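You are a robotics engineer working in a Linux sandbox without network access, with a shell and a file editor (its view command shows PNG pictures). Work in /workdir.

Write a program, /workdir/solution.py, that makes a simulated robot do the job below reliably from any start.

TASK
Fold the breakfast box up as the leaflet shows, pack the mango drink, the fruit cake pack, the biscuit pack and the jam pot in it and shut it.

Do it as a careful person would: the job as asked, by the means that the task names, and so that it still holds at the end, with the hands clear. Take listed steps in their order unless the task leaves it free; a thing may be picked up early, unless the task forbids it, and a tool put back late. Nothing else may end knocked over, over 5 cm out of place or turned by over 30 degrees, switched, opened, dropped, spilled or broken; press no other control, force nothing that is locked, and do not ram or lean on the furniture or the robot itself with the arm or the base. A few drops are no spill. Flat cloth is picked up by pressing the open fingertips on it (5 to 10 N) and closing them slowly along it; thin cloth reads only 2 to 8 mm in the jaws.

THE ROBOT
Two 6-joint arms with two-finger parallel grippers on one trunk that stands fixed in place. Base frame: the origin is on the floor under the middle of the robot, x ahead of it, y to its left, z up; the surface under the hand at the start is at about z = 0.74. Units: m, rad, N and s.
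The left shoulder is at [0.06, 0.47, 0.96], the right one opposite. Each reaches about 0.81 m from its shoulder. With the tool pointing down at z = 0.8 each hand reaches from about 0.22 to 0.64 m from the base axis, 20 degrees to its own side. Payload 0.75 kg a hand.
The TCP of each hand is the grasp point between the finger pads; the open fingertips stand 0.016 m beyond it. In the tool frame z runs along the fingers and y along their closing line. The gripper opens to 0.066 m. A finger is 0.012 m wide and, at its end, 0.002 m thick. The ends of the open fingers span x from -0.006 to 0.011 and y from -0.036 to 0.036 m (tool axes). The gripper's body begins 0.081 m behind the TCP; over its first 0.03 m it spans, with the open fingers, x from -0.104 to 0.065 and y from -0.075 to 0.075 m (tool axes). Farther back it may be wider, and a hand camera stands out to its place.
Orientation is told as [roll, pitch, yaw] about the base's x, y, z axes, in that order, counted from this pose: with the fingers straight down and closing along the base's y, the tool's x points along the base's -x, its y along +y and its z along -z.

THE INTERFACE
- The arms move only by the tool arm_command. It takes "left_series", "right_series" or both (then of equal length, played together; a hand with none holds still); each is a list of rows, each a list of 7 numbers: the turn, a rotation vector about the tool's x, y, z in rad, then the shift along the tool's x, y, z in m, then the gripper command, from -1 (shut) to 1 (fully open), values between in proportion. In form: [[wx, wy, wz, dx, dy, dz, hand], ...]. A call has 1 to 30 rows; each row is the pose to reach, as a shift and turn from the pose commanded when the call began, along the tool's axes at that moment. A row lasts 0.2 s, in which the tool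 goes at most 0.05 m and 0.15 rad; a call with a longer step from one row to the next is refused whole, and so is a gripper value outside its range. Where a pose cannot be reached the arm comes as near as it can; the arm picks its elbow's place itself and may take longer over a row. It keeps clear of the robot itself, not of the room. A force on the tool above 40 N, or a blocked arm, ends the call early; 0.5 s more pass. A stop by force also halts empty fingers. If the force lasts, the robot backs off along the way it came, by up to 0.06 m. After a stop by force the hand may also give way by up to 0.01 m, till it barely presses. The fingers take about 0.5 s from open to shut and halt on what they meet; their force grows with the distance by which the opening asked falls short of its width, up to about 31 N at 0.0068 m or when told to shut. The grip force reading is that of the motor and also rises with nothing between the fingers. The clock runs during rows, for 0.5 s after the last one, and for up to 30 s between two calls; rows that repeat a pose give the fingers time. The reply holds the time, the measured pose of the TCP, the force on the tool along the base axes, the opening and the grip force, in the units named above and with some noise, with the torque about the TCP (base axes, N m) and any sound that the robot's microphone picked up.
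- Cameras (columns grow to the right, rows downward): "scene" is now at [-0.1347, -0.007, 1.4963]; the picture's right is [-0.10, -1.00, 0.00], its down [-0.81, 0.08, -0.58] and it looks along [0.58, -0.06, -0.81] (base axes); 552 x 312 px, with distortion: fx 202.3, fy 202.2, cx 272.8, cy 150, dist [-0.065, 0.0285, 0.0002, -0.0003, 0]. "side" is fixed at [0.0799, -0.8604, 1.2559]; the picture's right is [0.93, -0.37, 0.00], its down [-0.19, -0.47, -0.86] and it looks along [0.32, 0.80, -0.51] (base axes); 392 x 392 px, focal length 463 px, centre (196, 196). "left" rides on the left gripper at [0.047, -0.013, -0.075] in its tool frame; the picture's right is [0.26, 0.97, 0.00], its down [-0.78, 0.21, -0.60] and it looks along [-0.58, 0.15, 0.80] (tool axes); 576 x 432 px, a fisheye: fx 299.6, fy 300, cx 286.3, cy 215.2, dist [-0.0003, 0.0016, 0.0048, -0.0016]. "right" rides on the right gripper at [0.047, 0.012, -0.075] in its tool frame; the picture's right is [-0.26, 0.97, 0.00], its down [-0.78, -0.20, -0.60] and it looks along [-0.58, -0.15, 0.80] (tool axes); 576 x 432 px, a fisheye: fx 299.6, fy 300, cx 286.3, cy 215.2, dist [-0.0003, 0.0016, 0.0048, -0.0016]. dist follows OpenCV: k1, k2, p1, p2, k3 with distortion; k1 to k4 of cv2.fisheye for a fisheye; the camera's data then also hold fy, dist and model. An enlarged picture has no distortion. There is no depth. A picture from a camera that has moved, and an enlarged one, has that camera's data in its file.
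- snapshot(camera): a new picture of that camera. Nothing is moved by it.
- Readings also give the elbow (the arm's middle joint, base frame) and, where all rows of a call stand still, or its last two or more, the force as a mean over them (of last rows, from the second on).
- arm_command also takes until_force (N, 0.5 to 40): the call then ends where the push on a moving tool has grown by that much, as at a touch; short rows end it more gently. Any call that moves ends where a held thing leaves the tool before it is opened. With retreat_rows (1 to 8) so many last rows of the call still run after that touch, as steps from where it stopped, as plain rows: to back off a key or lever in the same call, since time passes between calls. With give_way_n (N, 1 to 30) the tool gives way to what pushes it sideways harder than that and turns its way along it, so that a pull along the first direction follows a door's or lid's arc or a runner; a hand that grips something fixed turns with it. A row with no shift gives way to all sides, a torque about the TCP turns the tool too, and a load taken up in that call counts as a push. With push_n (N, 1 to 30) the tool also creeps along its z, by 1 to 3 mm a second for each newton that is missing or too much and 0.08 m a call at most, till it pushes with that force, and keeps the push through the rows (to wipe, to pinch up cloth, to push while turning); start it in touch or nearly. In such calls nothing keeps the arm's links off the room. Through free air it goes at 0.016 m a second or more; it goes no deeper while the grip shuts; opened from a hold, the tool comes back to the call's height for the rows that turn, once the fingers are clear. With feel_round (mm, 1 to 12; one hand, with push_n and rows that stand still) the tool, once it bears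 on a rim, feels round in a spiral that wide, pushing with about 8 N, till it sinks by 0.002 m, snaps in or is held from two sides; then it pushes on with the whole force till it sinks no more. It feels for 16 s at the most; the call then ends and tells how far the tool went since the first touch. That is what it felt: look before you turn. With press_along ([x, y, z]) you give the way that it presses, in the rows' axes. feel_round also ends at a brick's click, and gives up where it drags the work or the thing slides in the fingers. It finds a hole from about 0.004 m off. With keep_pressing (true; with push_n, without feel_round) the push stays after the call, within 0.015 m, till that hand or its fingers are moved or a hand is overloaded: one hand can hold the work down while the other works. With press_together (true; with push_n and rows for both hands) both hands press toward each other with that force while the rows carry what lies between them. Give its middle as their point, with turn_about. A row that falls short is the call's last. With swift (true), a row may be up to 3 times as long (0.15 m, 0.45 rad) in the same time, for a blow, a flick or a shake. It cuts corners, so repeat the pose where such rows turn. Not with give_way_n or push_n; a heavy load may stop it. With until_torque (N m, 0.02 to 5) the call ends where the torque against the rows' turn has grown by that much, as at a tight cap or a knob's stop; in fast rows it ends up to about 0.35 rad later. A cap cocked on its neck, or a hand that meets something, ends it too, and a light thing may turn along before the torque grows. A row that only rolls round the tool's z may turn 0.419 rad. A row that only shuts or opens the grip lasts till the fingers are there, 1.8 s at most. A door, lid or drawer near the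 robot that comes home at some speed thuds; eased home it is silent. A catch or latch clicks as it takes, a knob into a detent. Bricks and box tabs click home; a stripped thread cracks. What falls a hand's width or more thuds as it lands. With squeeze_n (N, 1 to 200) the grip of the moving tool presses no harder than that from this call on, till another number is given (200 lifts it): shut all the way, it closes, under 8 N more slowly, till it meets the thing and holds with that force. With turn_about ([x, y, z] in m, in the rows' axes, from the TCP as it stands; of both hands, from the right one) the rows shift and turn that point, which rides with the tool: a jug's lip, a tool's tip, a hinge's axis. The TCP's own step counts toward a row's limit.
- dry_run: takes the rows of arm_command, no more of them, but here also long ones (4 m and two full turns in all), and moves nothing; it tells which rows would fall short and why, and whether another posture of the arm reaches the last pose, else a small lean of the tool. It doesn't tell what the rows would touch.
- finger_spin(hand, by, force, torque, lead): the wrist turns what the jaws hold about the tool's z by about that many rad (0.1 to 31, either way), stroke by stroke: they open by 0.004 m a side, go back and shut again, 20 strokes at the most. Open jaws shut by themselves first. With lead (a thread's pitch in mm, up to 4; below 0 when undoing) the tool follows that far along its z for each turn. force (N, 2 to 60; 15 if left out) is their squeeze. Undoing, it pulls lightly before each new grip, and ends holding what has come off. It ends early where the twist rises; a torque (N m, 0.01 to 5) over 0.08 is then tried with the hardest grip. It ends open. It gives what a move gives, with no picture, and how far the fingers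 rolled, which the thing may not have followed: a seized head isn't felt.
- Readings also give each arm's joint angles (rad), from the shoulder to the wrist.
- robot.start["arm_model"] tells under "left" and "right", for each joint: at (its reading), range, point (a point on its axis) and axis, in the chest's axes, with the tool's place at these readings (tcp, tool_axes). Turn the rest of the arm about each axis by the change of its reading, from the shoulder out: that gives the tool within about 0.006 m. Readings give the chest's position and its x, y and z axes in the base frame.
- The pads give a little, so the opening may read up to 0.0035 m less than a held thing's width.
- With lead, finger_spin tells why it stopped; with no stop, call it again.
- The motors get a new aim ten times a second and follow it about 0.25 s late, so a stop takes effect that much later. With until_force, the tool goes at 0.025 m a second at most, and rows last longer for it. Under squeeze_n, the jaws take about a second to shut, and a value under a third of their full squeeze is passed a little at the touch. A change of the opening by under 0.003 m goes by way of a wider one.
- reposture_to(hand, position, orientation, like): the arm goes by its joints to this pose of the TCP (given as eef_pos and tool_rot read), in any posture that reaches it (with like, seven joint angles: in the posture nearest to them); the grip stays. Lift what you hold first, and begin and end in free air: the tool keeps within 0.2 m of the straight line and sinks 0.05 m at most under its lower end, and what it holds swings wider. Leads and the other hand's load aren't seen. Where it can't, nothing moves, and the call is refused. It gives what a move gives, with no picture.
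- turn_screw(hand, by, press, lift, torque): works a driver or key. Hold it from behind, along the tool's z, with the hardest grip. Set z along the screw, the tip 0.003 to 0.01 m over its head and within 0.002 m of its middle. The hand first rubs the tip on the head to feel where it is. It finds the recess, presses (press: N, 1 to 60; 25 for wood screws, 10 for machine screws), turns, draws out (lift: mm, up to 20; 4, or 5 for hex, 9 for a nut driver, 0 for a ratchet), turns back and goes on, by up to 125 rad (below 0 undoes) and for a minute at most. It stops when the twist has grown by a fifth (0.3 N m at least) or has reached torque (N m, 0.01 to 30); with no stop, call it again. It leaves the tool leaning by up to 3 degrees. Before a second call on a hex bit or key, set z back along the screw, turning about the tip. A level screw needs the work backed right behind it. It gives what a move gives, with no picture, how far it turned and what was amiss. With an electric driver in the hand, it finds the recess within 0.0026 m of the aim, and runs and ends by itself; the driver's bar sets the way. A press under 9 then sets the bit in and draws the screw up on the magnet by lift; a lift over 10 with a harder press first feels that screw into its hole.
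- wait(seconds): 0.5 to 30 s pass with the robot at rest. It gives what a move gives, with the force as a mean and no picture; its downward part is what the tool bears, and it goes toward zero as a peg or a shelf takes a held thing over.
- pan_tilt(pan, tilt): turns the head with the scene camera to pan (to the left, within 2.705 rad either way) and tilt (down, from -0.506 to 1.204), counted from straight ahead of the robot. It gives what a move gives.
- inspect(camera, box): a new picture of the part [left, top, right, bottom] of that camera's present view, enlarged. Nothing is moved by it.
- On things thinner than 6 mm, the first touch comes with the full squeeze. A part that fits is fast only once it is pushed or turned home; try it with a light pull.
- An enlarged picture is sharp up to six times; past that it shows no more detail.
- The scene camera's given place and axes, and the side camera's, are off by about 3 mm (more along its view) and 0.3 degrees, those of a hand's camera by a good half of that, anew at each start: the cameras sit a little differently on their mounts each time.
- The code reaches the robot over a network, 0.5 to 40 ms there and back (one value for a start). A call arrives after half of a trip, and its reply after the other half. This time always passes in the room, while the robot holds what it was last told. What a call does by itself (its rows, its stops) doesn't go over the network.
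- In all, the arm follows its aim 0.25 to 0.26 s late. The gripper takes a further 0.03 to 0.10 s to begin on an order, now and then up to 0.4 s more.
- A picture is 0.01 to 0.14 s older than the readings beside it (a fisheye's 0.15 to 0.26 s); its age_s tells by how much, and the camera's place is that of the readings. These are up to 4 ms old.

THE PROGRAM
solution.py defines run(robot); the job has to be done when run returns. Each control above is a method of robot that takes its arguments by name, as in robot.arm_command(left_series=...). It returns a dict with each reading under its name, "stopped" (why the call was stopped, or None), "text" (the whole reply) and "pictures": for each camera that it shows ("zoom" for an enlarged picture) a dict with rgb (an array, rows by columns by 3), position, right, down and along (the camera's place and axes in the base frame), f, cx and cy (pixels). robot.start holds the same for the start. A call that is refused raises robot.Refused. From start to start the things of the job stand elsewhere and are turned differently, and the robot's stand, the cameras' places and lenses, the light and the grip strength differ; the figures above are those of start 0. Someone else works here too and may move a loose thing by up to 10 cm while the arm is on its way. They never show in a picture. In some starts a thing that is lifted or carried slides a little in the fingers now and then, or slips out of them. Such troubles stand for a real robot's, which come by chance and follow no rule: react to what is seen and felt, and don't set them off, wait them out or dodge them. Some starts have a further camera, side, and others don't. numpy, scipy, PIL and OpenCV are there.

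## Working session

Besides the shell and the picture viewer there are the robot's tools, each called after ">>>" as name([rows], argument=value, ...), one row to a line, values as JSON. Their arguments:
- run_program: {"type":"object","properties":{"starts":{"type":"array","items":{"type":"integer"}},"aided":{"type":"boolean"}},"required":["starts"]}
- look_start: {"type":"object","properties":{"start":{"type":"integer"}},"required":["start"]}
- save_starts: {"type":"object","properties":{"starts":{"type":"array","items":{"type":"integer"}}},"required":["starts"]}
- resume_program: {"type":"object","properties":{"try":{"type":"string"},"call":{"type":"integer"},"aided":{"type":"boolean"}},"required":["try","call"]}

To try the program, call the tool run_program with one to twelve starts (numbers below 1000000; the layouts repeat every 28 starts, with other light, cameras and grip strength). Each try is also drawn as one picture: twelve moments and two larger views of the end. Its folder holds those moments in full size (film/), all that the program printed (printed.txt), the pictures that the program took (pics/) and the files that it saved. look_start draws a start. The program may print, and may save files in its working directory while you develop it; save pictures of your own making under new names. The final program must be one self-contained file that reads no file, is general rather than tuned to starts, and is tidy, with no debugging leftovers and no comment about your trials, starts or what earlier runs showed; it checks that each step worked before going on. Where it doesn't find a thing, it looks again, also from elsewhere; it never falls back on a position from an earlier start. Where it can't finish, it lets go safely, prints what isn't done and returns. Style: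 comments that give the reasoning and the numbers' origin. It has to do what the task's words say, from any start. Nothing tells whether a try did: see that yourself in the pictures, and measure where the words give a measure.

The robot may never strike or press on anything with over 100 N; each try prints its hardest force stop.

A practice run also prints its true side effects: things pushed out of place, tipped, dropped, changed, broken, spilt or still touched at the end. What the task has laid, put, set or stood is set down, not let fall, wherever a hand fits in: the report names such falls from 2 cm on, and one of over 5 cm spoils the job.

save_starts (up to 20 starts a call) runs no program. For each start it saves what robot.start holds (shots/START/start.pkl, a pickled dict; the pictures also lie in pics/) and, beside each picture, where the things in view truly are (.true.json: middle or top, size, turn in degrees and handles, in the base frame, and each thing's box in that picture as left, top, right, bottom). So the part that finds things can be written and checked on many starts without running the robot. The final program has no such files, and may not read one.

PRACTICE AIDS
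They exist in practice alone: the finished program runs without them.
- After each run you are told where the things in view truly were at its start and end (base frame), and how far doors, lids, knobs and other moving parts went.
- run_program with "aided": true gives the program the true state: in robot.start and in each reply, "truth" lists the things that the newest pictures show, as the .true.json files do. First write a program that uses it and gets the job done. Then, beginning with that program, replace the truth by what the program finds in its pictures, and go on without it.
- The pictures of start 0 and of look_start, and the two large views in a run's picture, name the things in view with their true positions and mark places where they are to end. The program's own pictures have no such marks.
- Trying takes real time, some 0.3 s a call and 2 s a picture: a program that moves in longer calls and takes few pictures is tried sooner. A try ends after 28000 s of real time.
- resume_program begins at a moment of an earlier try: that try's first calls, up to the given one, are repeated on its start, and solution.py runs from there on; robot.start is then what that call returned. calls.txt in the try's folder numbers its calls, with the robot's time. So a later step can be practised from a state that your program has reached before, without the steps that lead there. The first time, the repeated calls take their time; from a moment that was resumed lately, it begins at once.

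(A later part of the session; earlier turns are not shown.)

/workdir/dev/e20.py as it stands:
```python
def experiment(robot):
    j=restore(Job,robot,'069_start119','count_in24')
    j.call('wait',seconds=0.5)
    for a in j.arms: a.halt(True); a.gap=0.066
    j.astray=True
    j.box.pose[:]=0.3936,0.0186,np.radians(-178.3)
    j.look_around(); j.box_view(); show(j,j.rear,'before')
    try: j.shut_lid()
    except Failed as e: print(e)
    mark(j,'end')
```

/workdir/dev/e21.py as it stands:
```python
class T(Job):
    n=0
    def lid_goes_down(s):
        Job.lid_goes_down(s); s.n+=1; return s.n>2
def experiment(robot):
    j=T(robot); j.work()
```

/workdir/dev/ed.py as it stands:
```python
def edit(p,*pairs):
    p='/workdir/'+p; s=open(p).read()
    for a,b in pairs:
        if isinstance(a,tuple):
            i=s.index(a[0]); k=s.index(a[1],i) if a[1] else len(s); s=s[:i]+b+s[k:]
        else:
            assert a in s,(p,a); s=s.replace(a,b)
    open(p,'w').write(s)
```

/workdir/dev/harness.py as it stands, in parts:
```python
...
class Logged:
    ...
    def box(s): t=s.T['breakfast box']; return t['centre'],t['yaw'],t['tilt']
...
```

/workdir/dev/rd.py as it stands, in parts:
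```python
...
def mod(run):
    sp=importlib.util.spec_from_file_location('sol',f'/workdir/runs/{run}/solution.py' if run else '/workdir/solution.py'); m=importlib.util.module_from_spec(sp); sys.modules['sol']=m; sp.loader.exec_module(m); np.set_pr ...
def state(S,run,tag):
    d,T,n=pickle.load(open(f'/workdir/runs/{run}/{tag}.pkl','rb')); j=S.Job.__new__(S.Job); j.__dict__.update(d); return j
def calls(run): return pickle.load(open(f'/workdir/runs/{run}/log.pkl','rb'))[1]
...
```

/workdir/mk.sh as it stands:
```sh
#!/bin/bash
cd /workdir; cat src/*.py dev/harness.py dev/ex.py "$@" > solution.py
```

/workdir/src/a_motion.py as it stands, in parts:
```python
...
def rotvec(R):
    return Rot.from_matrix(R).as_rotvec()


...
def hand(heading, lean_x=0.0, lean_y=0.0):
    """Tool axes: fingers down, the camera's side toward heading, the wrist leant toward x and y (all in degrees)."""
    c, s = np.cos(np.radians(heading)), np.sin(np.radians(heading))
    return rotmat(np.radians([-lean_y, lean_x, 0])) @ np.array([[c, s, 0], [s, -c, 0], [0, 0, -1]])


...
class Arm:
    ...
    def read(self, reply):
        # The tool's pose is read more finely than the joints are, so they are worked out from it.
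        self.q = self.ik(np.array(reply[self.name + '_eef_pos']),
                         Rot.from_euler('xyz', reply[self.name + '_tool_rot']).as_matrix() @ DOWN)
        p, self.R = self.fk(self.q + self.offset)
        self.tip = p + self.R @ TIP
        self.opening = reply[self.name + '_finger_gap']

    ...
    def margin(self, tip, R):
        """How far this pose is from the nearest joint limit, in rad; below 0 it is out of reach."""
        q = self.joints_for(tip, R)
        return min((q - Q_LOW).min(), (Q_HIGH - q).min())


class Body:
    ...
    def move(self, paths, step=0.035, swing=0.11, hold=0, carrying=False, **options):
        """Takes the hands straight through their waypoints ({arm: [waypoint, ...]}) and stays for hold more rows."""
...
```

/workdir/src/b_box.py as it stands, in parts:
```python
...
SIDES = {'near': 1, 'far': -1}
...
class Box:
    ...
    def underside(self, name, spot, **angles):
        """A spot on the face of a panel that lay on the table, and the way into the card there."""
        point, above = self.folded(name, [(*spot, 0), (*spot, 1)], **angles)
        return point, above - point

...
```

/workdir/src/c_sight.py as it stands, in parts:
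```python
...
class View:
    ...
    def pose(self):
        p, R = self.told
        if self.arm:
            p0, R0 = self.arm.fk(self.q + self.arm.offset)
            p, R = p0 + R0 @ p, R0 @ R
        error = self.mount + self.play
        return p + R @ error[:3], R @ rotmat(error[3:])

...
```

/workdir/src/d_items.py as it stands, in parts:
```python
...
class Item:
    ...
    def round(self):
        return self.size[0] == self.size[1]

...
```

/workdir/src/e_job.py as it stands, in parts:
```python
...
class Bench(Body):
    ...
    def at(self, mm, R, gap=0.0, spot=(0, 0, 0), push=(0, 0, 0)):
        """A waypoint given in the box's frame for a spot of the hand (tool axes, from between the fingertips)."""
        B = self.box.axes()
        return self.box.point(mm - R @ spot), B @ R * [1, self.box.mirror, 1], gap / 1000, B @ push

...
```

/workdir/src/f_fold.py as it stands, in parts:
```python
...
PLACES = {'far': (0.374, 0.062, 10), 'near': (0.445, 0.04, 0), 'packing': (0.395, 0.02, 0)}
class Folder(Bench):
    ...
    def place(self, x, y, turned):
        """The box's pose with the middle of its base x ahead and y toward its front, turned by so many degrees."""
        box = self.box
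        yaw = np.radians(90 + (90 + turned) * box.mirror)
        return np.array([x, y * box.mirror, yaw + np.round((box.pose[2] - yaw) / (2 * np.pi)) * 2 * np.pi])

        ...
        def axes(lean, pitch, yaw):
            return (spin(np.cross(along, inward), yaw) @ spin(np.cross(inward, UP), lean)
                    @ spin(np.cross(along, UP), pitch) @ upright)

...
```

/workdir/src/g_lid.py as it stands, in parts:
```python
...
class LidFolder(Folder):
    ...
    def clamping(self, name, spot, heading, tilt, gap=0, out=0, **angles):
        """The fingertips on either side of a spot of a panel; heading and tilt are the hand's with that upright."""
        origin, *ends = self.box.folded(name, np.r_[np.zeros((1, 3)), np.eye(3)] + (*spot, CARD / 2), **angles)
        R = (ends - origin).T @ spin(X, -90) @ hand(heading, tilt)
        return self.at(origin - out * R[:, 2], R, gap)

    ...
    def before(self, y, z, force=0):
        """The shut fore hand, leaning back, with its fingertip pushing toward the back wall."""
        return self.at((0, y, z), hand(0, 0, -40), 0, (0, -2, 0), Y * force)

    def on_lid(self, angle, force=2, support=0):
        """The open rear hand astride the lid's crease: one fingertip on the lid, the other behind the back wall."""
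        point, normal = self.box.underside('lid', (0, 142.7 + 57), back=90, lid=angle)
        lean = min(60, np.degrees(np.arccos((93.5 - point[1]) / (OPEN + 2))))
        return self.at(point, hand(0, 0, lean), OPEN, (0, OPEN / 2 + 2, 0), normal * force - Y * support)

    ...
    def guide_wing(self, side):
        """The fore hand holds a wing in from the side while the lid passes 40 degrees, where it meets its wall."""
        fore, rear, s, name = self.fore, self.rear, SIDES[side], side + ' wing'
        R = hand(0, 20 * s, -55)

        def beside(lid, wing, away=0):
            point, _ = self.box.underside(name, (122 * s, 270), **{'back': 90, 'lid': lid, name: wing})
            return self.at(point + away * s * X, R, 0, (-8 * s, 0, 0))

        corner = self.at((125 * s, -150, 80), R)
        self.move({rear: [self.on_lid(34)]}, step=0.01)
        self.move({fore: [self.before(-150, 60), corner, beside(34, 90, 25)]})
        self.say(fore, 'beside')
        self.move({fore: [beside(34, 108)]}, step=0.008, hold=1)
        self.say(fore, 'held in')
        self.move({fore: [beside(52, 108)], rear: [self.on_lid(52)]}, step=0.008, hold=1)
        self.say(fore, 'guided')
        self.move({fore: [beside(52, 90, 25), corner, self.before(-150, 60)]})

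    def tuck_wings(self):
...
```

```bash
cd /workdir && cat dev/clear.py | head -40; python3 - <<'E'
import sys; sys.path.insert(0,'dev')
from rd import *
import itertools
S=mod(None); j=state(S,'069_start119','count_in24'); j.fore.offset[:]=0
for side,s in S.SIDES.items():
    res=[]
    name=side+' wing'
    for hd,lx,ly in itertools.product((0,45,90,135,180,-45,-90,-135),(0,10,20,30),(0,-20,-30,-40,-55,-70)):
        R=S.hand(hd,lx*s,ly); ms=[]
        for d in ((0,0,0),(.02,0,0),(-.02,0,0),(0,.04,0),(0,-.04,0),(0,0,8),(0,0,-8)):
            j.box.pose[:]=j.place(*np.add(S.PLACES['packing'],d))
            for lid,wing,away in ((34,90,20),(52,108,0),(52,90,20)):
                p,_=j.box.underside(name,(122*s,270),**{'back':90,'lid':lid,name:wing})
                ms.append(j.fore.margin(*j.at(p+(away+8)*s*S.X,R)[:2]))
        res.append((round(min(ms),2),round(min(ms[:3]),2),hd,lx,ly))
    print(side)
    for lx in (0,10,20,30): print('  ',[tuple(map(float,r)) for r in sorted([r for r in res if r[3]==lx and r[2] in(0,180)],key=lambda r:r[2:])])
E
```

```text
"""clearances (mm) of the hands in a dry run, by calling line"""
import sys,numpy as np,itertools,solution as S
def boxes(a,gap):
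    c=-13 if a=='left' else 13; g=gap*500
    B={'rail':(-35,35,-75,75,-111,-81),'bracket':(-104,-30,-25,25,-125,-75),'cam':(29,65,c-20,c+20,-95,-60),'wrist':(-30,30,-40,40,-220,-111)}
    for k,(z0,z1,w,t) in enumerate(((0,16,6,4),(-25,0,11,11),(-50,-25,16,19),(-81,-50,20,28))):
        B[f'f{k}+']=(2-w,2+w,g,g+t,z0,z1); B[f'f{k}-']=(2-w,2+w,-g-t,-g,z0,z1)
    return list(B),np.array(list(B.values()),float).reshape(-1,3,2)/1000
U=np.array([u for u in itertools.product(np.linspace(0,1,5),repeat=3) if sum(x in(0,1) for x in u)>=2])
worst={}; arms={}
def note(kind,d,what):
    f=sys._getframe(); L=[]
    while f:
        if f.f_code.co_filename.endswith('solution.py') and f.f_code.co_name not in('g','call','move','run'): L.append(f"{f.f_code.co_name}:{f.f_lineno}" if f.f_code.co_name!='experiment' else '')
        f=f.f_back
    k=('<'.join(L[:3]),kind)
    if d<worst.get(k,(1e9,))[0]: worst[k]=(d,what)
def check(P):
    for i in range(max(map(len,P.values()))):
        H={}
        for a,L in P.items():
            p,R,g=L[min(i,len(L)-1)]; N,B=boxes(a,g); pts=(B[:,None,:,0]+U*(B[:,None,:,1]-B[:,None,:,0]))@R.T+p; H[a]=N,B,p,R,pts
            if len(L)>1:
                A=arms.setdefault(a,S.Arm(a,{a+'_eef_pos':p,a+'_tool_rot':[0,0,0],a+'_contact_force':0,a+'_finger_gap':0})); q=A.ik(p,R); m=np.minimum(q-S.Q_LOW,S.Q_HIGH-q); note('reach',m.min()*250,f'q{m.argmin()+1}={q[m.argmin()]:.2f}')
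                d=np.maximum(pts[...,0]-.185,pts[...,2]-.833).min(1); note('plate',d.min()*1000-12,a[0]+N[d.argmin()])
                d=np.maximum(np.maximum(.61+.15*(pts[...,2]-.74)-pts[...,0],pts[...,2]-1.0),abs(pts[...,1])-.24).min(1); note('leaflet',d.min()*1000,a[0]+N[d.argmin()])
                d=pts[:4,:,2].min(1)-.74; note('table',d.min()*1000,a[0]+N[d.argmin()])
        for a,b in (('left','right'),('right','left')):
            N,B,p,R,_=H[a]; q=((H[b][4]-p)@R)[:,:,None]; e=np.maximum(B[:,:,0]-q,q-B[:,:,1]); d=(np.linalg.norm(np.maximum(e,0),axis=-1)+np.minimum(e.max(-1),0)).min(1)
            j,k=np.unravel_index(d.argmin(),d.shape); note('hands',d.min()*1000,f'{b[0]}{H[b][0][j]}/{a[0]}{N[k]}')
def report(lim):
    for (w,kind),(d,what) in worst.items():
        if d<lim: print('   ',w,kind,round(d),what)
LOW=[]
_check=check
def check(P):
    _check(P)
    f=sys._getframe(); L=[]
    while f: L.append(f.f_code.co_name); f=f.f_back
    if {'pack','slide','make_room','calibrate'}&set(L): return
near
   [(0.4, 0.61, 0.0, 0.0, -70.0), (0.15, 0.3, 0.0, 0.0, -55.0), (0.05, 0.19, 0.0, 0.0, -40.0), (0.19, 0.26, 0.0, 0.0, -30.0), (0.4, 0.44, 0.0, 0.0, -20.0), (0.43, 0.55, 0.0, 0.0, 0.0), (0.38, 0.61, 180.0, 0.0, -70.0), (0.15, 0.29, 180.0, 0.0, -55.0), (-0.22, -0.18, 180.0, 0.0, -40.0), (0.0, 0.21, 180.0, 0.0, -30.0), (0.32, 0.44, 180.0, 0.0, -20.0), (0.43, 0.56, 180.0, 0.0, 0.0)]
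   [(0.11, 0.42, 0.0, 10.0, -70.0), (0.06, 0.17, 0.0, 10.0, -55.0), (-0.18, -0.04, 0.0, 10.0, -40.0), (0.03, 0.06, 0.0, 10.0, -30.0), (0.24, 0.29, 0.0, 10.0, -20.0), (0.48, 0.6, 0.0, 10.0, 0.0), (0.09, 0.41, 180.0, 10.0, -70.0), (0.06, 0.17, 180.0, 10.0, -55.0), (-0.22, -0.04, 180.0, 10.0, -40.0), (0.03, 0.06, 180.0, 10.0, -30.0), (0.24, 0.29, 180.0, 10.0, -20.0), (0.49, 0.6, 180.0, 10.0, 0.0)]
   [(-0.2, 0.13, 0.0, 20.0, -70.0), (-0.19, 0.09, 0.0, 20.0, -55.0), (-0.22, -0.21, 0.0, 20.0, -40.0), (-0.12, -0.06, 0.0, 20.0, -30.0), (0.13, 0.21, 0.0, 20.0, -20.0), (0.52, 0.63, 0.0, 20.0, 0.0), (-0.22, 0.12, 180.0, 20.0, -70.0), (-0.21, 0.07, 180.0, 20.0, -55.0), (-0.24, -0.24, 180.0, 20.0, -40.0), (-0.13, -0.06, 180.0, 20.0, -30.0), (0.13, 0.21, 180.0, 20.0, -20.0), (0.52, 0.63, 180.0, 20.0, 0.0)]
   [(-0.22, -0.15, 0.0, 30.0, -70.0), (-0.22, -0.18, 0.0, 30.0, -55.0), (-0.21, -0.18, 0.0, 30.0, -40.0), (-0.15, -0.0, 0.0, 30.0, -30.0), (0.07, 0.2, 0.0, 30.0, -20.0), (0.53, 0.64, 0.0, 30.0, 0.0), (-0.24, -0.16, 180.0, 30.0, -70.0), (-0.24, -0.2, 180.0, 30.0, -55.0), (-0.18, -0.0, 180.0, 30.0, -40.0), (-0.15, 0.0, 180.0, 30.0, -30.0), (0.07, 0.2, 180.0, 30.0, -20.0), (0.53, 0.64, 180.0, 30.0, 0.0)]
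far
   [(0.12, 0.23, 0.0, 0.0, -70.0), (0.18, 0.3, 0.0, 0.0, -55.0), (0.16, 0.3, 0.0, 0.0, -40.0), (-0.14, 0.23, 0.0, 0.0, -30.0), (-0.3, -0.11, 0.0, 0.0, -20.0), (-0.3, -0.3, 0.0, 0.0, 0.0), (0.1, 0.22, 180.0, 0.0, -70.0), (-0.21, -0.15, 180.0, 0.0, -55.0), (-0.22, -0.11, 180.0, 0.0, -40.0), (-0.04, 0.15, 180.0, 0.0, -30.0), (-0.3, -0.03, 180.0, 0.0, -20.0), (-0.3, -0.3, 180.0, 0.0, 0.0)]
   [(-0.0, 0.15, 0.0, 10.0, -70.0), (0.02, 0.19, 0.0, 10.0, -55.0), (-0.3, 0.14, 0.0, 10.0, -40.0), (-0.3, -0.3, 0.0, 10.0, -30.0), (-0.3, -0.3, 0.0, 10.0, -20.0), (-0.3, -0.3, 0.0, 10.0, 0.0), (-0.12, 0.01, 180.0, 10.0, -70.0), (-0.23, -0.19, 180.0, 10.0, -55.0), (-0.3, -0.02, 180.0, 10.0, -40.0), (-0.3, -0.19, 180.0, 10.0, -30.0), (-0.3, -0.3, 180.0, 10.0, -20.0), (-0.3, -0.3, 180.0, 10.0, 0.0)]
   [(-0.3, 0.03, 0.0, 20.0, -70.0), (-0.3, 0.03, 0.0, 20.0, -55.0), (-0.3, -0.3, 0.0, 20.0, -40.0), (-0.3, -0.3, 0.0, 20.0, -30.0), (-0.3, -0.3, 0.0, 20.0, -20.0), (-0.3, -0.3, 0.0, 20.0, 0.0), (-0.19, -0.19, 180.0, 20.0, -70.0), (-0.3, -0.22, 180.0, 20.0, -55.0), (-0.3, -0.3, 180.0, 20.0, -40.0), (-0.3, -0.3, 180.0, 20.0, -30.0), (-0.3, -0.3, 180.0, 20.0, -20.0), (-0.3, -0.3, 180.0, 20.0, 0.0)]
   [(-0.36, -0.14, 0.0, 30.0, -70.0), (-0.3, -0.3, 0.0, 30.0, -55.0), (-0.3, -0.3, 0.0, 30.0, -40.0), (-0.3, -0.3, 0.0, 30.0, -30.0), (-0.3, -0.3, 0.0, 30.0, -20.0), (-0.3, -0.3, 0.0, 30.0, 0.0), (-0.35, -0.18, 180.0, 30.0, -70.0), (-0.3, -0.3, 180.0, 30.0, -55.0), (-0.3, -0.3, 180.0, 30.0, -40.0), (-0.3, -0.3, 180.0, 30.0, -30.0), (-0.3, -0.3, 180.0, 30.0, -20.0), (-0.3, -0.3, 180.0, 30.0, 0.0)]
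```

```bash
cd /workdir && python3 - <<'E'
import sys; sys.path.insert(0,'dev')
from ed import edit
edit('src/g_lid.py',
('''        R = hand(0, 20 * s, -55)
''','''        # Coming low from the front, the hand stays under the flap.
        R = hand(0, 0, -65)
'''),
('(122 * s, 270)','(122 * s, 276)'),
('[beside(34, 108)]','[beside(34, 104)]'),('[beside(52, 108)]','[beside(52, 104)]'))
E
./mk.sh dev/e21.py; for l in 7 0 1 3; do CL=6 python3 dev/fake.py $l | grep -v roll_front; grep -m1 "^beside" /tmp/fake_start$l/dev.txt | cut -c1-60; done; ./mk.sh dev/e20.py
```

```text
7 | sim time | 596.2 | lines | 438
    send:284<play:249<guide_wing:1411 leaflet 0 rbracket
    send:284<play:249<guide_wing:1417 leaflet -1 rbracket
beside 329 554.9 r [-126.5   -7.9  146.4] F [-0. -0.  0.] 0.
0 | sim time | 607.8 | lines | 442
    send:284<play:249<guide_wing:1411 leaflet 0 rbracket
    send:284<play:249<guide_wing:1417 leaflet -1 rbracket
beside 333 566.5 r [-126.5   -7.9  146.4] F [ 0. -0. -0.] 0.
1 | sim time | 611.1 | lines | 452
    send:284<play:249<guide_wing:1411 leaflet 0 rbracket
    send:284<play:249<guide_wing:1417 leaflet -1 rbracket
beside 343 569.8 r [-126.5   -7.9  146.4] F [-0. -1. -0.] 0.
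3 | sim time | 617.4 | lines | 453
    send:284<play:249<travel:752 plate -1 rf2+
    send:284<play:249<take:1617 plate -1 rf2+
    send:284<play:249<take:1628 plate -1 rf3+
    send:284<play:249<take:1634 plate 3 rcam
    send:284<play:249<bring:1673 plate 3 rcam
    send:284<play:249<guide_wing:1411 leaflet 0 rbracket
    send:284<play:249<guide_wing:1417 leaflet -1 rbracket
beside 344 576.1 r [-126.5   -7.9  146.4] F [0. 0. 0.] 0.0  
```

>>> resume_program(try="068_start119", call=355, aided=true)

```text
start 119: the program ran to its end; ended at 683 s after 37 calls; force stops 0; side effects: none; picture: runs/072_start119/film.png
truly, at the start (base frame, m): breakfast box middle [0.462, 0.07, 0.741], turned -175.0 degrees; mango drink middle [0.319, 0.318, 0.756], turned 78.0 degrees; breakfast box inside top [0.462, 0.068, 0.743], turned -175.0 degrees; fruit cake pack middle [0.329, 0.442, 0.756], turned -48.0 degrees; biscuit pack middle [0.327, -0.371, 0.753], turned -134.0 degrees; jam pot middle [0.445, -0.479, 0.757], turned 174.0 degrees; breakfast box right front ear middle [0.329, 0.175, 0.741], turned to -0.0 degrees (shut 90.0, open 0.0); breakfast box wall top middle [0.448, 0.215, 0.741], turned to -0.0 degrees (shut 90.0, open 0.0); breakfast box inner wall middle [0.446, 0.244, 0.741], turned to -0.0 degrees (shut 90.0, open 0.0); breakfast box front wall middle [0.451, 0.187, 0.741], turned to -0.0 degrees (shut 90.0, open 0.0); breakfast box right side middle [0.341, 0.058, 0.741], turned to 0.0 degrees (shut 90.0, open 0.0); breakfast box left front ear middle [0.572, 0.198, 0.741], turned to -0.0 degrees (shut 90.0, open 0.0); breakfast box right back ear middle [0.352, -0.058, 0.741], turned to 0.0 degrees (shut 90.0, open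 0.0); breakfast box left side middle [0.584, 0.081, 0.741], turned to 0.0 degrees (shut 90.0, open 0.0); breakfast box right lid wing middle [0.373, -0.172, 0.741], turned to 0.0 degrees (shut 90.0, open 0.0); breakfast box back wall middle [0.473, -0.047, 0.741], turned to -0.0 degrees (shut 90.0, open 0.0)
truly, at the end (base frame, m): breakfast box middle [0.396, 0.037, 0.741], turned -179.0 degrees; mango drink middle [0.434, 0.063, 0.759], turned 90.0 degrees; fruit cake pack middle [0.355, 0.063, 0.759], turned -90.0 degrees; biscuit pack middle [0.355, -0.015, 0.756], turned 0.0 degrees; jam pot middle [0.437, -0.022, 0.76], turned -134.0 degrees; breakfast box wall top middle [0.395, 0.125, 0.792], turned to 93.7 degrees (shut 90.0, open 0.0); breakfast box front wall middle [0.395, 0.129, 0.767], turned to 89.5 degrees (shut 90.0, open 0.0); breakfast box back wall middle [0.397, -0.056, 0.767], turned to 87.7 degrees (shut 90.0, open 0.0); breakfast box inner wall middle [0.395, 0.122, 0.767], turned to 85.5 degrees (shut 90.0, open 0.0); breakfast box lid flap middle [0.395, 0.117, 0.765], turned to 85.3 degrees (shut 90.0, open 0.0); breakfast box right front ear middle [0.327, 0.125, 0.767], turned to 89.6 degrees (shut 90.0, open 0.0); breakfast box right back ear middle [0.328, -0.052, 0.767], turned to 89.6 degrees (shut 90.0, open 0.0); breakfast box left back ear middle [0.464, -0.051, 0.767], turned to 90.0 degrees (shut 90.0, open 0.0); breakfast box lid middle [0.396, 0.03, 0.789], turned to 94.4 degrees (shut 90.0, open 0.0); breakfast box right lid wing middle [0.303, 0.032, 0.769], turned to 89.2 degrees (shut 90.0, open 0.0); breakfast box left lid wing middle [0.488, 0.033, 0.769], turned to 88.1 degrees (shut 90.0, open 0.0)
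truly, parts that move: breakfast box right front ear turns from 90 (shut) to 0 (open) degrees: -0 at the start, -0 to 89.6 on the way, 89.6 at the end; breakfast box wall top turns from 90 (shut) to 0 (open) degrees: -0 at the start, -0 to 94.3 on the way, 93.7 at the end; breakfast box inner wall turns from 90 (shut) to 0 (open) degrees: -0 at the start, -0 to 85.5 on the way, 85.5 at the end; breakfast box front wall turns from 90 (shut) to 0 (open) degrees: -0 at the start, -0 to 90.5 on the way, 89.5 at the end; breakfast box right side turns from 90 (shut) to 0 (open) degrees: 0 at the start, 0 to 89.7 on the way, 89.7 at the end; breakfast box left front ear turns from 90 (shut) to 0 (open) degrees: -0 at the start, -0 to -0 on the way, -0 at the end; breakfast box right back ear turns from 90 (shut) to 0 (open) degrees: 0 at the start, 0 to 97.7 on the way, 89.6 at the end; breakfast box left side turns from 90 (shut) to 0 (open) degrees: 0 at the start, 0 to 91 on the way, 90.8 at the end
```

```bash
cd /workdir && cat > dev/lidlog.sh <<'E'
cat "$@" | sed -E 's/front=[^ ]+ top=[^ ]+ inner=[^ ]+//; s/ear[FB][RL]=[^ ]+ //g' | grep -v doubt
E
chmod +x dev/lidlog.sh; dev/lidlog.sh runs/072_start119/dev.txt; python3 - <<'E'
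import json,glob
for n in range(28):
    for f in glob.glob(f'/workdir/shots/{n}/pics/*scene.true.json'):
        t=json.load(open(f)); t=t if isinstance(t,list) else t['things']
        print(n,[(x.get('centre'),x.get('size'),x.get('yaw')) for x in t if 'leaf' in x['name']],end='; ')
E
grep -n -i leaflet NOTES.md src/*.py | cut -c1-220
```

```text
before 361 626.0 r [ 50.3 469.5 192.4] F [-1.  0. -1.] 66.0  back=22.6 lid=-1.7 flap=59.5 sideR=89.5? sideL=90.5? wingR=90.1 wingL=87.6 err[4.9 1.9 0.1]
   located (216, 0.026, {'back': 19, 'lid': 3})
upright 369 639.4 r [  2.2 111.9  77.2] F [5. 5. 4.] 66.0  back=84.3 lid=5.8 flap=59.5? sideR=89.7? sideL=91.0 wingR=90.1 wingL=87.6 err[ 4.7 -1.8  0.5]
astride 370 641.8 r [ 1.7 77.5 68.2] F [5. 5. 7.] 66.0  back=90.5 lid=33.0 flap=59.5? sideR=89.7? sideL=91.0 wingR=90.1 wingL=87.6 err[ 4.7 -1.8  0.5]
(52, 7) 371 642.9 r [-2.3 77.5 64.9] F [ 3. 11.  3.] 65.8  back=90.6 lid=39.9 flap=59.5? sideR=89.7? sideL=91.0 wingR=90.1 wingL=87.3 err[ 1.2 -4.4 -0.4]
(59, 12) 372 644.1 r [-5.8 76.8 67.1] F [ 5. 15.  7.] 65.3  back=90.8 lid=39.8 flap=59.5? sideR=89.7? sideL=90.9 wingR=90.1 wingL=86.6 err[-1.1 -6.4 -1.1]
beside 374 648.1 l [-124.7  -10.5  139.9] F [ 7. -4.  2.] 0.0  back=90.3 lid=27.9 flap=59.0 sideR=89.7 sideL=90.9 wingR=90.1 wingL=86.4 err[ 2.9 -4.4  0.3]
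held in 375 649.9 l [-94.  -10.3 140.9] F [-7.  4. -3.] 0.0  back=90.4 lid=27.5 flap=59.0 sideR=89.7 sideL=90.8 wingR=90.1 wingL=91.3 err[ 2.9 -4.4  0.3]
guided 376 651.9 l [-92.2 -33.2 106.2] F [-1.  1.  2.] 0.0  back=90.5 lid=42.2 flap=59.0 sideR=89.7? sideL=90.8 wingR=90.1 wingL=88.1 err[ 1.7 -8.2  0.6]
(52, 2) 378 655.2 r [ 0.4 73.1 62.7] F [ 0.  2. -2.] 65.8  back=90.5 lid=40.2 flap=59.0? sideR=89.7 sideL=90.8? wingR=90.1 wingL=87.7 err[  1.5 -10.8   0.6]
(59, 3) 379 656.4 r [ 0.3 71.3 61.2] F [0. 3. 1.] 66.0  back=90.5 lid=46.8 flap=59.0 sideR=89.7? sideL=90.8? wingR=90.1 wingL=88.5 err[  1.6 -11.1   0.5]
(66, 2) 380 657.5 r [ 1.1 68.5 55.3] F [4. 4. 6.] 66.0  back=90.5 lid=58.8 flap=59.0 sideR=89.7? sideL=90.8? wingR=90.1 wingL=88.9 err[  1.6 -11.1   0.5]
   located (179, 0.016, {'lid': 61})
   slope 61.0
flap in 384 662.7 l [ -0.4 -70.7 107. ] F [  6. -12.   3.] 0.0  back=85.8 lid=70.8 flap=114.0 sideR=89.7? sideL=90.8? wingR=90.1 wingL=88.8 err[ 1.2 -5.2  0.6]
entered 385 665.3 l [  0.9 -81.1  55.6] F [-2. -2.  2.] 0.0  back=86.9 lid=85.2 flap=106.5 sideR=89.7? sideL=90.8? wingR=89.2 wingL=88.5 err[ 1.2 -4.2  0.6]
   located (153, 0.007, {'lid': 83})
   slope 83.4
left 387 666.8 l [   0.8 -102.2  112. ] F [-1.  2. -4.] 0.0  back=87.9 lid=93.1 flap=86.7 sideR=89.7? sideL=90.8? wingR=89.2 wingL=88.1 err[ 4.4  0.6 -0.1]
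down 388 670.0 l [  5.5 -65.7  48.4] F [ 3. -2.  2.] 0.0  back=90.5 lid=91.7 flap=88.5 sideR=89.7? sideL=90.8? wingR=89.2 wingL=88.1 err[ 4.4  0.2 -0.1]
   located (493, 0.017, {})
MARK end 395 683.0  back=87.7 lid=94.4 flap=85.3 sideR=89.7? sideL=90.8? wingR=89.2 wingL=88.1? err[4.2 2.4 0.2]
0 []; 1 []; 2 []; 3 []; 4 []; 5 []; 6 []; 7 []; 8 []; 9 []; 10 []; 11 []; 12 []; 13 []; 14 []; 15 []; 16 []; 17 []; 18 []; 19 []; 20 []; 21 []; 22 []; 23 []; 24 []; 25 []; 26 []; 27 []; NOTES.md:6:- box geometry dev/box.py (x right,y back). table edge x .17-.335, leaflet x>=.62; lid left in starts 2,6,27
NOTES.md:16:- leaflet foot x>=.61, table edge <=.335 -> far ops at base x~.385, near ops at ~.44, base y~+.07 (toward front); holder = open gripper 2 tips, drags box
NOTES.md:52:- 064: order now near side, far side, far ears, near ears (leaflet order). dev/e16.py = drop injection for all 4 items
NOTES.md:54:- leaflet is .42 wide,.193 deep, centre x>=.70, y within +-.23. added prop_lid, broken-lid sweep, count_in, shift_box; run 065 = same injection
src/a_motion.py:1:"""Folds the breakfast box as its leaflet shows, packs the food in it and shuts it.
src/f_fold.py:3:# ---------------------------------------------------------------------- leaflet, steps 2 to 5: sides, ears, front
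src/f_fold.py:29:            # overhang), keeps off the leaflet, is within reach, and lies far from the other finger.
src/g_lid.py:3:# --------------------------------------------------------------------------------- leaflet, steps 6 to 8: the lid
src/i_job.py:52:        """The job in the leaflet's order: what each step achieves, its method and its arguments."""
```

```bash
cd /workdir && python3 - <<'E'
import sys; sys.path.insert(0,'dev')
from ed import edit
edit('src/g_lid.py',
('(125 * s, -150, 80)','(115 * s, -150, 110)'),('beside(34, 90, 25)','beside(34, 90, 17)'),
('[beside(52, 104)], rear: [self.on_lid(52)]','[beside(52, 104)], rear: [self.on_lid(56)]'),
('''[beside(52, 90, 25), corner, self.before(-150, 60)]})
''','''[beside(52, 90, 17), corner, self.before(-125, 28)]})
        # Without its stop the box has slid forward; this pushes it back.
        self.move({fore: [self.before(-94, 28)]}, step=0.01)
'''))
from rd import *
for run in ('069_start119','067_start82','067_start76','066_start60','067_start72'):
    S=mod(run); L=calls(run)
    for side,s,tag,back in (('near',1,'fold_wing15',68),('far',-1,'fold_wing16',58)):
        n=pickle.load(open(f'runs/{run}/{tag}.pkl','rb'))[2]; j=state(S,run,tag); A=j.rear; name=side+' wing'
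        r=L[n-3][2]; A.read(r); T={t['name'][14:]:t.get('now') for t in r['truth']}
        w=j.clamping(name,(124*s,281),90+90*s,26*s,**{'back':back,name:158})
        print(run,side,'off',(A.tip-w[0])@j.box.axes()*1000,'rot',np.degrees(S.rotvec(w[1].T@A.R)),'gap',A.opening*1000,'q',np.round(A.q,2).tolist(),'F',np.round(r[A.name+'_contact_force']),[T.get(k) for k in ('back wall','lid','lid flap','right lid wing','left lid wing')])
E
```

```text
069_start119 near off [ 1.3  2.9 -1.9] rot [ 0.6  0.2 -1.3] gap 2.0 q [0.63, 0.39, 1.52, 0.45, 1.44, 0.28] F [ 5.  4. -1.] [None, 4.2, -28.1, 154.8, None]
069_start119 far off [-5.   5.9 -1.5] rot [-0.5 -0.2  1.6] gap 2.5 q [0.66, 0.09, 2.05, -0.19, 0.51, -1.54] F [5. 1. 0.] [None, 0.6, -27.4, None, 150.8]
067_start82 near off [ 1.7  3.8 -3. ] rot [ 0.5  0.4 -1.7] gap 2.2 q [0.62, 0.38, 1.54, 0.5, 1.38, 0.19] F [ 5.  3. -1.] [None, 3.9, -32.0, 153.3, None]
067_start82 far off [-5.8  5.8 -2.6] rot [-0.5  0.   2.1] gap 2.8 q [0.67, 0.08, 2.07, -0.15, 0.44, -1.59] F [6. 0. 1.] [None, 0.1, -28.5, None, 149.8]
067_start76 near off [ 3.6  3.7 -3.4] rot [ 0.7  0.7 -1. ] gap 2.4 q [0.66, 0.38, 1.55, 0.41, 1.39, 0.19] F [ 5.  3. -2.] [None, 2.2, -30.2, 153.9, None]
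067_start76 far off [-2.9  5.8 -2.4] rot [-0.8 -0.2  1.1] gap 2.4 q [0.69, 0.08, 2.06, -0.23, 0.46, -1.64] F [5. 2. 1.] [None, 3.1, -21.6, None, 152.9]
066_start60 near off [ 1.7  5.  -2.1] rot [ 0.6  0.5 -1.2] gap 2.3 q [0.65, 0.39, 1.52, 0.4, 1.4, 0.24] F [ 4.  3. -2.] [None, 2.4, -25.3, 153.8, None]
066_start60 far off [-3.6  5.6 -0.7] rot [-0.4  0.2  1.4] gap 3.1 q [0.7, 0.09, 2.05, -0.25, 0.46, -1.55] F [4. 1. 0.] [None, 0.7, -24.9, None, 149.3]
067_start72 near off [ 2.4  2.3 -2.4] rot [ 0.5  0.1 -0.9] gap 2.0 q [0.66, 0.39, 1.53, 0.41, 1.37, 0.22] F [ 5.  3. -1.] [None, 4.5, -27.6, 154.9, None]
067_start72 far off [-2.4  4.6 -2. ] rot [-0.4 -0.2  1.7] gap 2.2 q [0.7, 0.1, 2.04, -0.23, 0.44, -1.6] F [ 5.  2. -0.] [None, 2.4, -27.9, None, 152.5]
```

```bash
cd /workdir && sed -n '/MARK stow20/,/MARK stow21/p' runs/069_start119/dev.txt | dev/lidlog.sh | sed -E 's/side[RL]=[^ ]+ //g' | cut -c1-170; sed -n 1,218p src/h_pack.py | sed -n '/def obstacles/,$p'; ./mk.sh dev/e20.py
```

```text
MARK stow20 299 535.2  back=25.8 flap=59.7? wingR=90.5? wingL=88.4 err[ 4.8  1.9 -0.1]
   located (201, 0.018, {'back': 26})
   see biscu 2.7 [ 517. -431.  179.]  err [5. 4.] -1 tilt 0
   plan (9.6, 'right', (66.0, 0, -10, 0), (180, -10))
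   plan (9.6, 'right', (66.0, 0, -10, 0), (180, -10))
   see biscu 4.0 [ 520. -432.  180.]  err [8. 3.] 0 tilt 0
   see biscu 3.8 [ 521. -432.  180.]  err [9. 3.] 0 tilt 0
gripped 309 551.0 r [-128.9  455.4    4.7] F [ 0. -0.  5.] 44.5  back=25.8 flap=59.7 wingR=90.5 wingL=88.4 err[ 4.8  1.8 -0.1]
put 314 564.6 r [39.9 51.3  9.1] F [-1. -1.  4.] 44.5  back=25.8 flap=59.7? wingR=90.5? wingL=88.4? err[ 4.8  1.9 -0.1]
   see biscu 4.2 [345. -31. 180.]  err [-2.  3.] -1 tilt 0
   located (178, 0.019, {'back': 21})
   lies [87. 27. 73.]
MARK stow21 318 567.2  back=22.3 flap=59.7? wingR=90.4 wingL=88.4? err[ 5.   2.2 -0. ]
    def obstacles(self, item):
        return np.concatenate(self.box.rims() + [other.outline() for other in self.items if other is not item])

    def gripping(self, pose, z, gap, flip, pitch, lean=0):
        """A waypoint over food at this pose, with the fingers closing across it."""
        R = hand(np.degrees(pose[2]) + flip) @ spin(X, lean) @ spin(Y, pitch)
        return np.array([*pose[:2], TABLE + z / 1000]), R, gap / 1000

    def plan_grip(self, item, goals, z):
        """Chooses the arm, how it takes the item and the goal, for most room and reach at both ends.

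        Returns the room in mm with the plan. A joint's margin counts as 50 mm a rad, and a lean costs a little.
        """
        points, width = np.r_[self.obstacles(item), PLATE, FAR_SIDE], item.size[1]

        def ease(arm, pose, z, *style):
            low, high = (self.gripping(pose, height, *style) for height in (z, 175))
            near = points[np.linalg.norm(points - low[0], axis=1) < 0.2]
            return min(elbow_room(*low, near) + 3, 50 * arm.margin(*low[:2]), 50 * arm.margin(*high[:2]))

        options = []
        for arm in self.arms:
            for pitch in (0, -10, 10, -20, 20, -30, 30):
                take = max((min(ease(arm, item.pose, GRIP_Z, gap, flip, pitch, lean), 0.6 * (gap - width))
                            - abs(lean) / 4, gap, flip, pitch, lean)
                           for flip in range(0, 360, 30 if item.round() else 180)
                           for gap in (OPEN, width + 8) for lean in (0, -10, 10))
                put = max((min(ease(arm, goal, z, width + 8, flip, pitch), 12), -k, flip)
                          for k, goal in enumerate(goals) for flip in (0, 180))
                options.append((min(take[0], put[0]) + 0.2 * (take[0] + put[0]) - abs(pitch) / 10,
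                                (arm, take[1:], goals[-put[1]], (put[2], pitch))))
        score, plan = max(options, key=lambda option: option[0])
        self.note('plan', (round(float(score), 1), plan[0].name, plan[1], plan[3]))
        return score, plan

    def take(self, item, goals, z):
        """Grips the item once the hand's camera has seen it lie still under the fingers; returns the plan."""
        # Food may be moved while the hand is on its way, so two looks in a row have to agree with the plan.
        looks = []
        for _ in range(8):
            if not any(looks[-1:]):
                plan = arm, (gap, *style), _, _ = self.plan_grip(item, goals, z)[1]
            inside = self.on_card(item)
            hover = self.gripping(item.pose, 66 if inside else item.size[2] + 25, OPEN, *style)
            if np.linalg.norm(hover[0] - arm.tip) < 0.03:
                self.move({arm: [hover]}, hold=1)
            else:
                self.travel({arm: [hover] * 2, self.other(arm): self.parked(self.other(arm))}, height=self.headroom())
            looks.append(self.lies_still(item, arm))
            if looks[-2:] == [True, True]:
                break
        else:
            raise Failed(f'the {item.name} does not lie still')
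        heights = max(item.size[2] + 12, 62 * inside), GRIP_Z + CARD * inside
        try:
            # The joints' friction alone reads up to 15 N and more, hence the high limit for a touch.
            self.move({arm: [self.gripping(item.pose, height, gap, *style) for height in heights]},
                      step=0.012, until_force=22)
        except OutOfReach:
            # Fingers that reach 9 mm down the item still hold it.
            if arm.tip[2] > TABLE + (item.size[2] - 9) / 1000:
                raise
        self.move({arm: [(*arm.aim, 0.0)]}, hold=5, squeeze_n=item.squeeze)
        self.say(arm, 'gripped')
        # The pads and soft food give, so the opening may read under the width but hardly over it.
        if not -8 < 1000 * arm.opening - item.size[1] < 4:
            raise Failed(f'the {item.name} is not rightly in the fingers')
        return plan

    def headway(self, item, tip, R, points):
        """The least height of the fingertips that takes the item over these points, even if it slides down."""
        length, width, height = np.divide(item.size, 1000)
        points = points[np.linalg.norm((points - tip)[:, :2], axis=1) < 0.2]
        across = unit(R[:, 1] * [1, 1, 0])
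        apart = abs((points - tip) @ np.c_[np.cross(UP, across), across])
        under = (apart < [length / 2 + 0.02, width / 2 + 0.015]).all(1)
        z = points[under, 2].max(initial=TABLE) + height + 0.008
        while elbow_room([*tip[:2], z], R, width, np.r_[points, PLATE]) < 6:
            z += 0.01
        return z

    def route(self, arm, item, end, R):
        """Waypoints that carry the item to above end, in one arch and as low as may be, in case it slips out."""
        start, points = arm.aim[0], self.obstacles(item)
        shares = np.linspace(0, 1, max(int(np.linalg.norm(end - start) / 0.025) + 2, 10))
        # The hand turns in the first third of the way, before it comes near the lid.
        turns = arm.turning(arm.aim, (end, R), np.minimum(3 * shares, 1))
        poses = list(zip(start + np.outer(shares, end - start), turns))
        z = np.pad([self.headway(item, *pose, points) for pose in poses], 1, 'edge')
        z = np.minimum(np.maximum.accumulate(z)[2:], np.maximum.accumulate(z[::-1])[:1:-1])
        return [(np.array([*tip[:2], height]), axes, 0.0) for (tip, axes), height in zip(poses, z)]

    def convey(self, item, goals, floor=0):
        """Picks the item up and sets it down at one of the goals, on a floor so many mm over the table."""
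        arm, _, goal, style = self.take(item, goals, GRIP_Z + floor)
        width, origin = arm.opening, arm.aim
        end, R, _ = self.gripping(goal, 1000 * (origin[0][2] - TABLE) + floor - CARD * self.on_card(item), 0, *style)

        def bring(*pose):
            path = self.route(arm, item, *pose)
            for leg, step in ((path[:1], 0.012), (path[1:], 0.028), ([(*pose, 0.0)], 0.012)):
                self.move({arm: leg}, step=step, carrying=True)
                if arm.opening < width - 0.008:
                    raise Failed(f'the {item.name} has slipped out')

        try:
            if floor and self.on_card(item):
                # Food on the lid tips the box, which shifts as it comes down again.
                self.move({arm: [self.raised(arm, 130)]}, step=0.012, hold=3, carrying=True)
                before = self.box.point((0, 0, 0))
                self.find_box()
                self.locate(creases=['back'])
                end += self.box.point((0, 0, 0)) - before
            bring(end, R)
        except Failed:
            # What is still in the fingers is put back, not dropped.
            self.call('wait', seconds=1.5)
            if arm.opening > 0.02:
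                bring(*origin)
            raise
        self.say(arm, 'put')
        item.pose, item.misfit, short = np.r_[end[:2], goal[2]], 0, arm.tip[2] - end[2]
        self.move({arm: [(*arm.aim, min(width + 0.011, OPEN / 1000))]}, hold=2, squeeze_n=200)
        self.move({arm: [self.raised(arm, 75)] * 2}, step=0.02)
        self.lies_still(item, arm)
        if short > 0.02:
            raise Failed(f'the {item.name} has not come down')
```

>>> resume_program(try="068_start119", call=355, aided=true)

```text
start 119: the program ran to its end; ended at 684 s after 38 calls; force stops 0; side effects: none; picture: runs/073_start119/film.png
truly, at the start (base frame, m): breakfast box middle [0.462, 0.07, 0.741], turned -175.0 degrees; mango drink middle [0.319, 0.318, 0.756], turned 78.0 degrees; breakfast box inside top [0.462, 0.068, 0.743], turned -175.0 degrees; fruit cake pack middle [0.329, 0.442, 0.756], turned -48.0 degrees; biscuit pack middle [0.327, -0.371, 0.753], turned -134.0 degrees; jam pot middle [0.445, -0.479, 0.757], turned 174.0 degrees; breakfast box right front ear middle [0.329, 0.175, 0.741], turned to -0.0 degrees (shut 90.0, open 0.0); breakfast box wall top middle [0.448, 0.215, 0.741], turned to -0.0 degrees (shut 90.0, open 0.0); breakfast box inner wall middle [0.446, 0.244, 0.741], turned to -0.0 degrees (shut 90.0, open 0.0); breakfast box front wall middle [0.451, 0.187, 0.741], turned to -0.0 degrees (shut 90.0, open 0.0); breakfast box right side middle [0.341, 0.058, 0.741], turned to 0.0 degrees (shut 90.0, open 0.0); breakfast box left front ear middle [0.572, 0.198, 0.741], turned to -0.0 degrees (shut 90.0, open 0.0); breakfast box right back ear middle [0.352, -0.058, 0.741], turned to 0.0 degrees (shut 90.0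, open 0.0); breakfast box left side middle [0.584, 0.081, 0.741], turned to 0.0 degrees (shut 90.0, open 0.0); breakfast box right lid wing middle [0.373, -0.172, 0.741], turned to 0.0 degrees (shut 90.0, open 0.0); breakfast box back wall middle [0.473, -0.047, 0.741], turned to -0.0 degrees (shut 90.0, open 0.0)
truly, at the end (base frame, m): breakfast box middle [0.395, 0.028, 0.741], turned -179.0 degrees; mango drink middle [0.432, 0.056, 0.759], turned 91.0 degrees; fruit cake pack middle [0.353, 0.055, 0.759], turned -89.0 degrees; biscuit pack middle [0.355, -0.024, 0.756], turned 1.0 degrees; jam pot middle [0.436, -0.029, 0.76], turned -133.0 degrees; breakfast box wall top middle [0.392, 0.117, 0.792], turned to 93.3 degrees (shut 90.0, open 0.0); breakfast box back wall middle [0.397, -0.064, 0.767], turned to 87.7 degrees (shut 90.0, open 0.0); breakfast box front wall middle [0.392, 0.12, 0.767], turned to 89.5 degrees (shut 90.0, open 0.0); breakfast box inner wall middle [0.392, 0.113, 0.767], turned to 85.9 degrees (shut 90.0, open 0.0); breakfast box lid flap middle [0.393, 0.109, 0.765], turned to 85.3 degrees (shut 90.0, open 0.0); breakfast box right back ear middle [0.329, -0.062, 0.767], turned to 89.5 degrees (shut 90.0, open 0.0); breakfast box right front ear middle [0.325, 0.115, 0.767], turned to 89.6 degrees (shut 90.0, open 0.0); breakfast box left back ear middle [0.464, -0.058, 0.767], turned to 89.7 degrees (shut 90.0, open 0.0); breakfast box lid middle [0.395, 0.021, 0.789], turned to 94.5 degrees (shut 90.0, open 0.0); breakfast box right lid wing middle [0.303, 0.022, 0.769], turned to 90.1 degrees (shut 90.0, open 0.0); breakfast box left lid wing middle [0.487, 0.026, 0.769], turned to 88.1 degrees (shut 90.0, open 0.0)
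truly, parts that move: breakfast box right front ear turns from 90 (shut) to 0 (open) degrees: -0 at the start, -0 to 89.6 on the way, 89.6 at the end; breakfast box wall top turns from 90 (shut) to 0 (open) degrees: -0 at the start, -0 to 94.3 on the way, 93.3 at the end; breakfast box inner wall turns from 90 (shut) to 0 (open) degrees: -0 at the start, -0 to 85.9 on the way, 85.9 at the end; breakfast box front wall turns from 90 (shut) to 0 (open) degrees: -0 at the start, -0 to 90.5 on the way, 89.5 at the end; breakfast box right side turns from 90 (shut) to 0 (open) degrees: 0 at the start, 0 to 89.7 on the way, 89.7 at the end; breakfast box left front ear turns from 90 (shut) to 0 (open) degrees: -0 at the start, -0 to -0 on the way, -0 at the end; breakfast box right back ear turns from 90 (shut) to 0 (open) degrees: 0 at the start, 0 to 97.6 on the way, 89.5 at the end; breakfast box left side turns from 90 (shut) to 0 (open) degrees: 0 at the start, 0 to 91 on the way, 90.8 at the end
```

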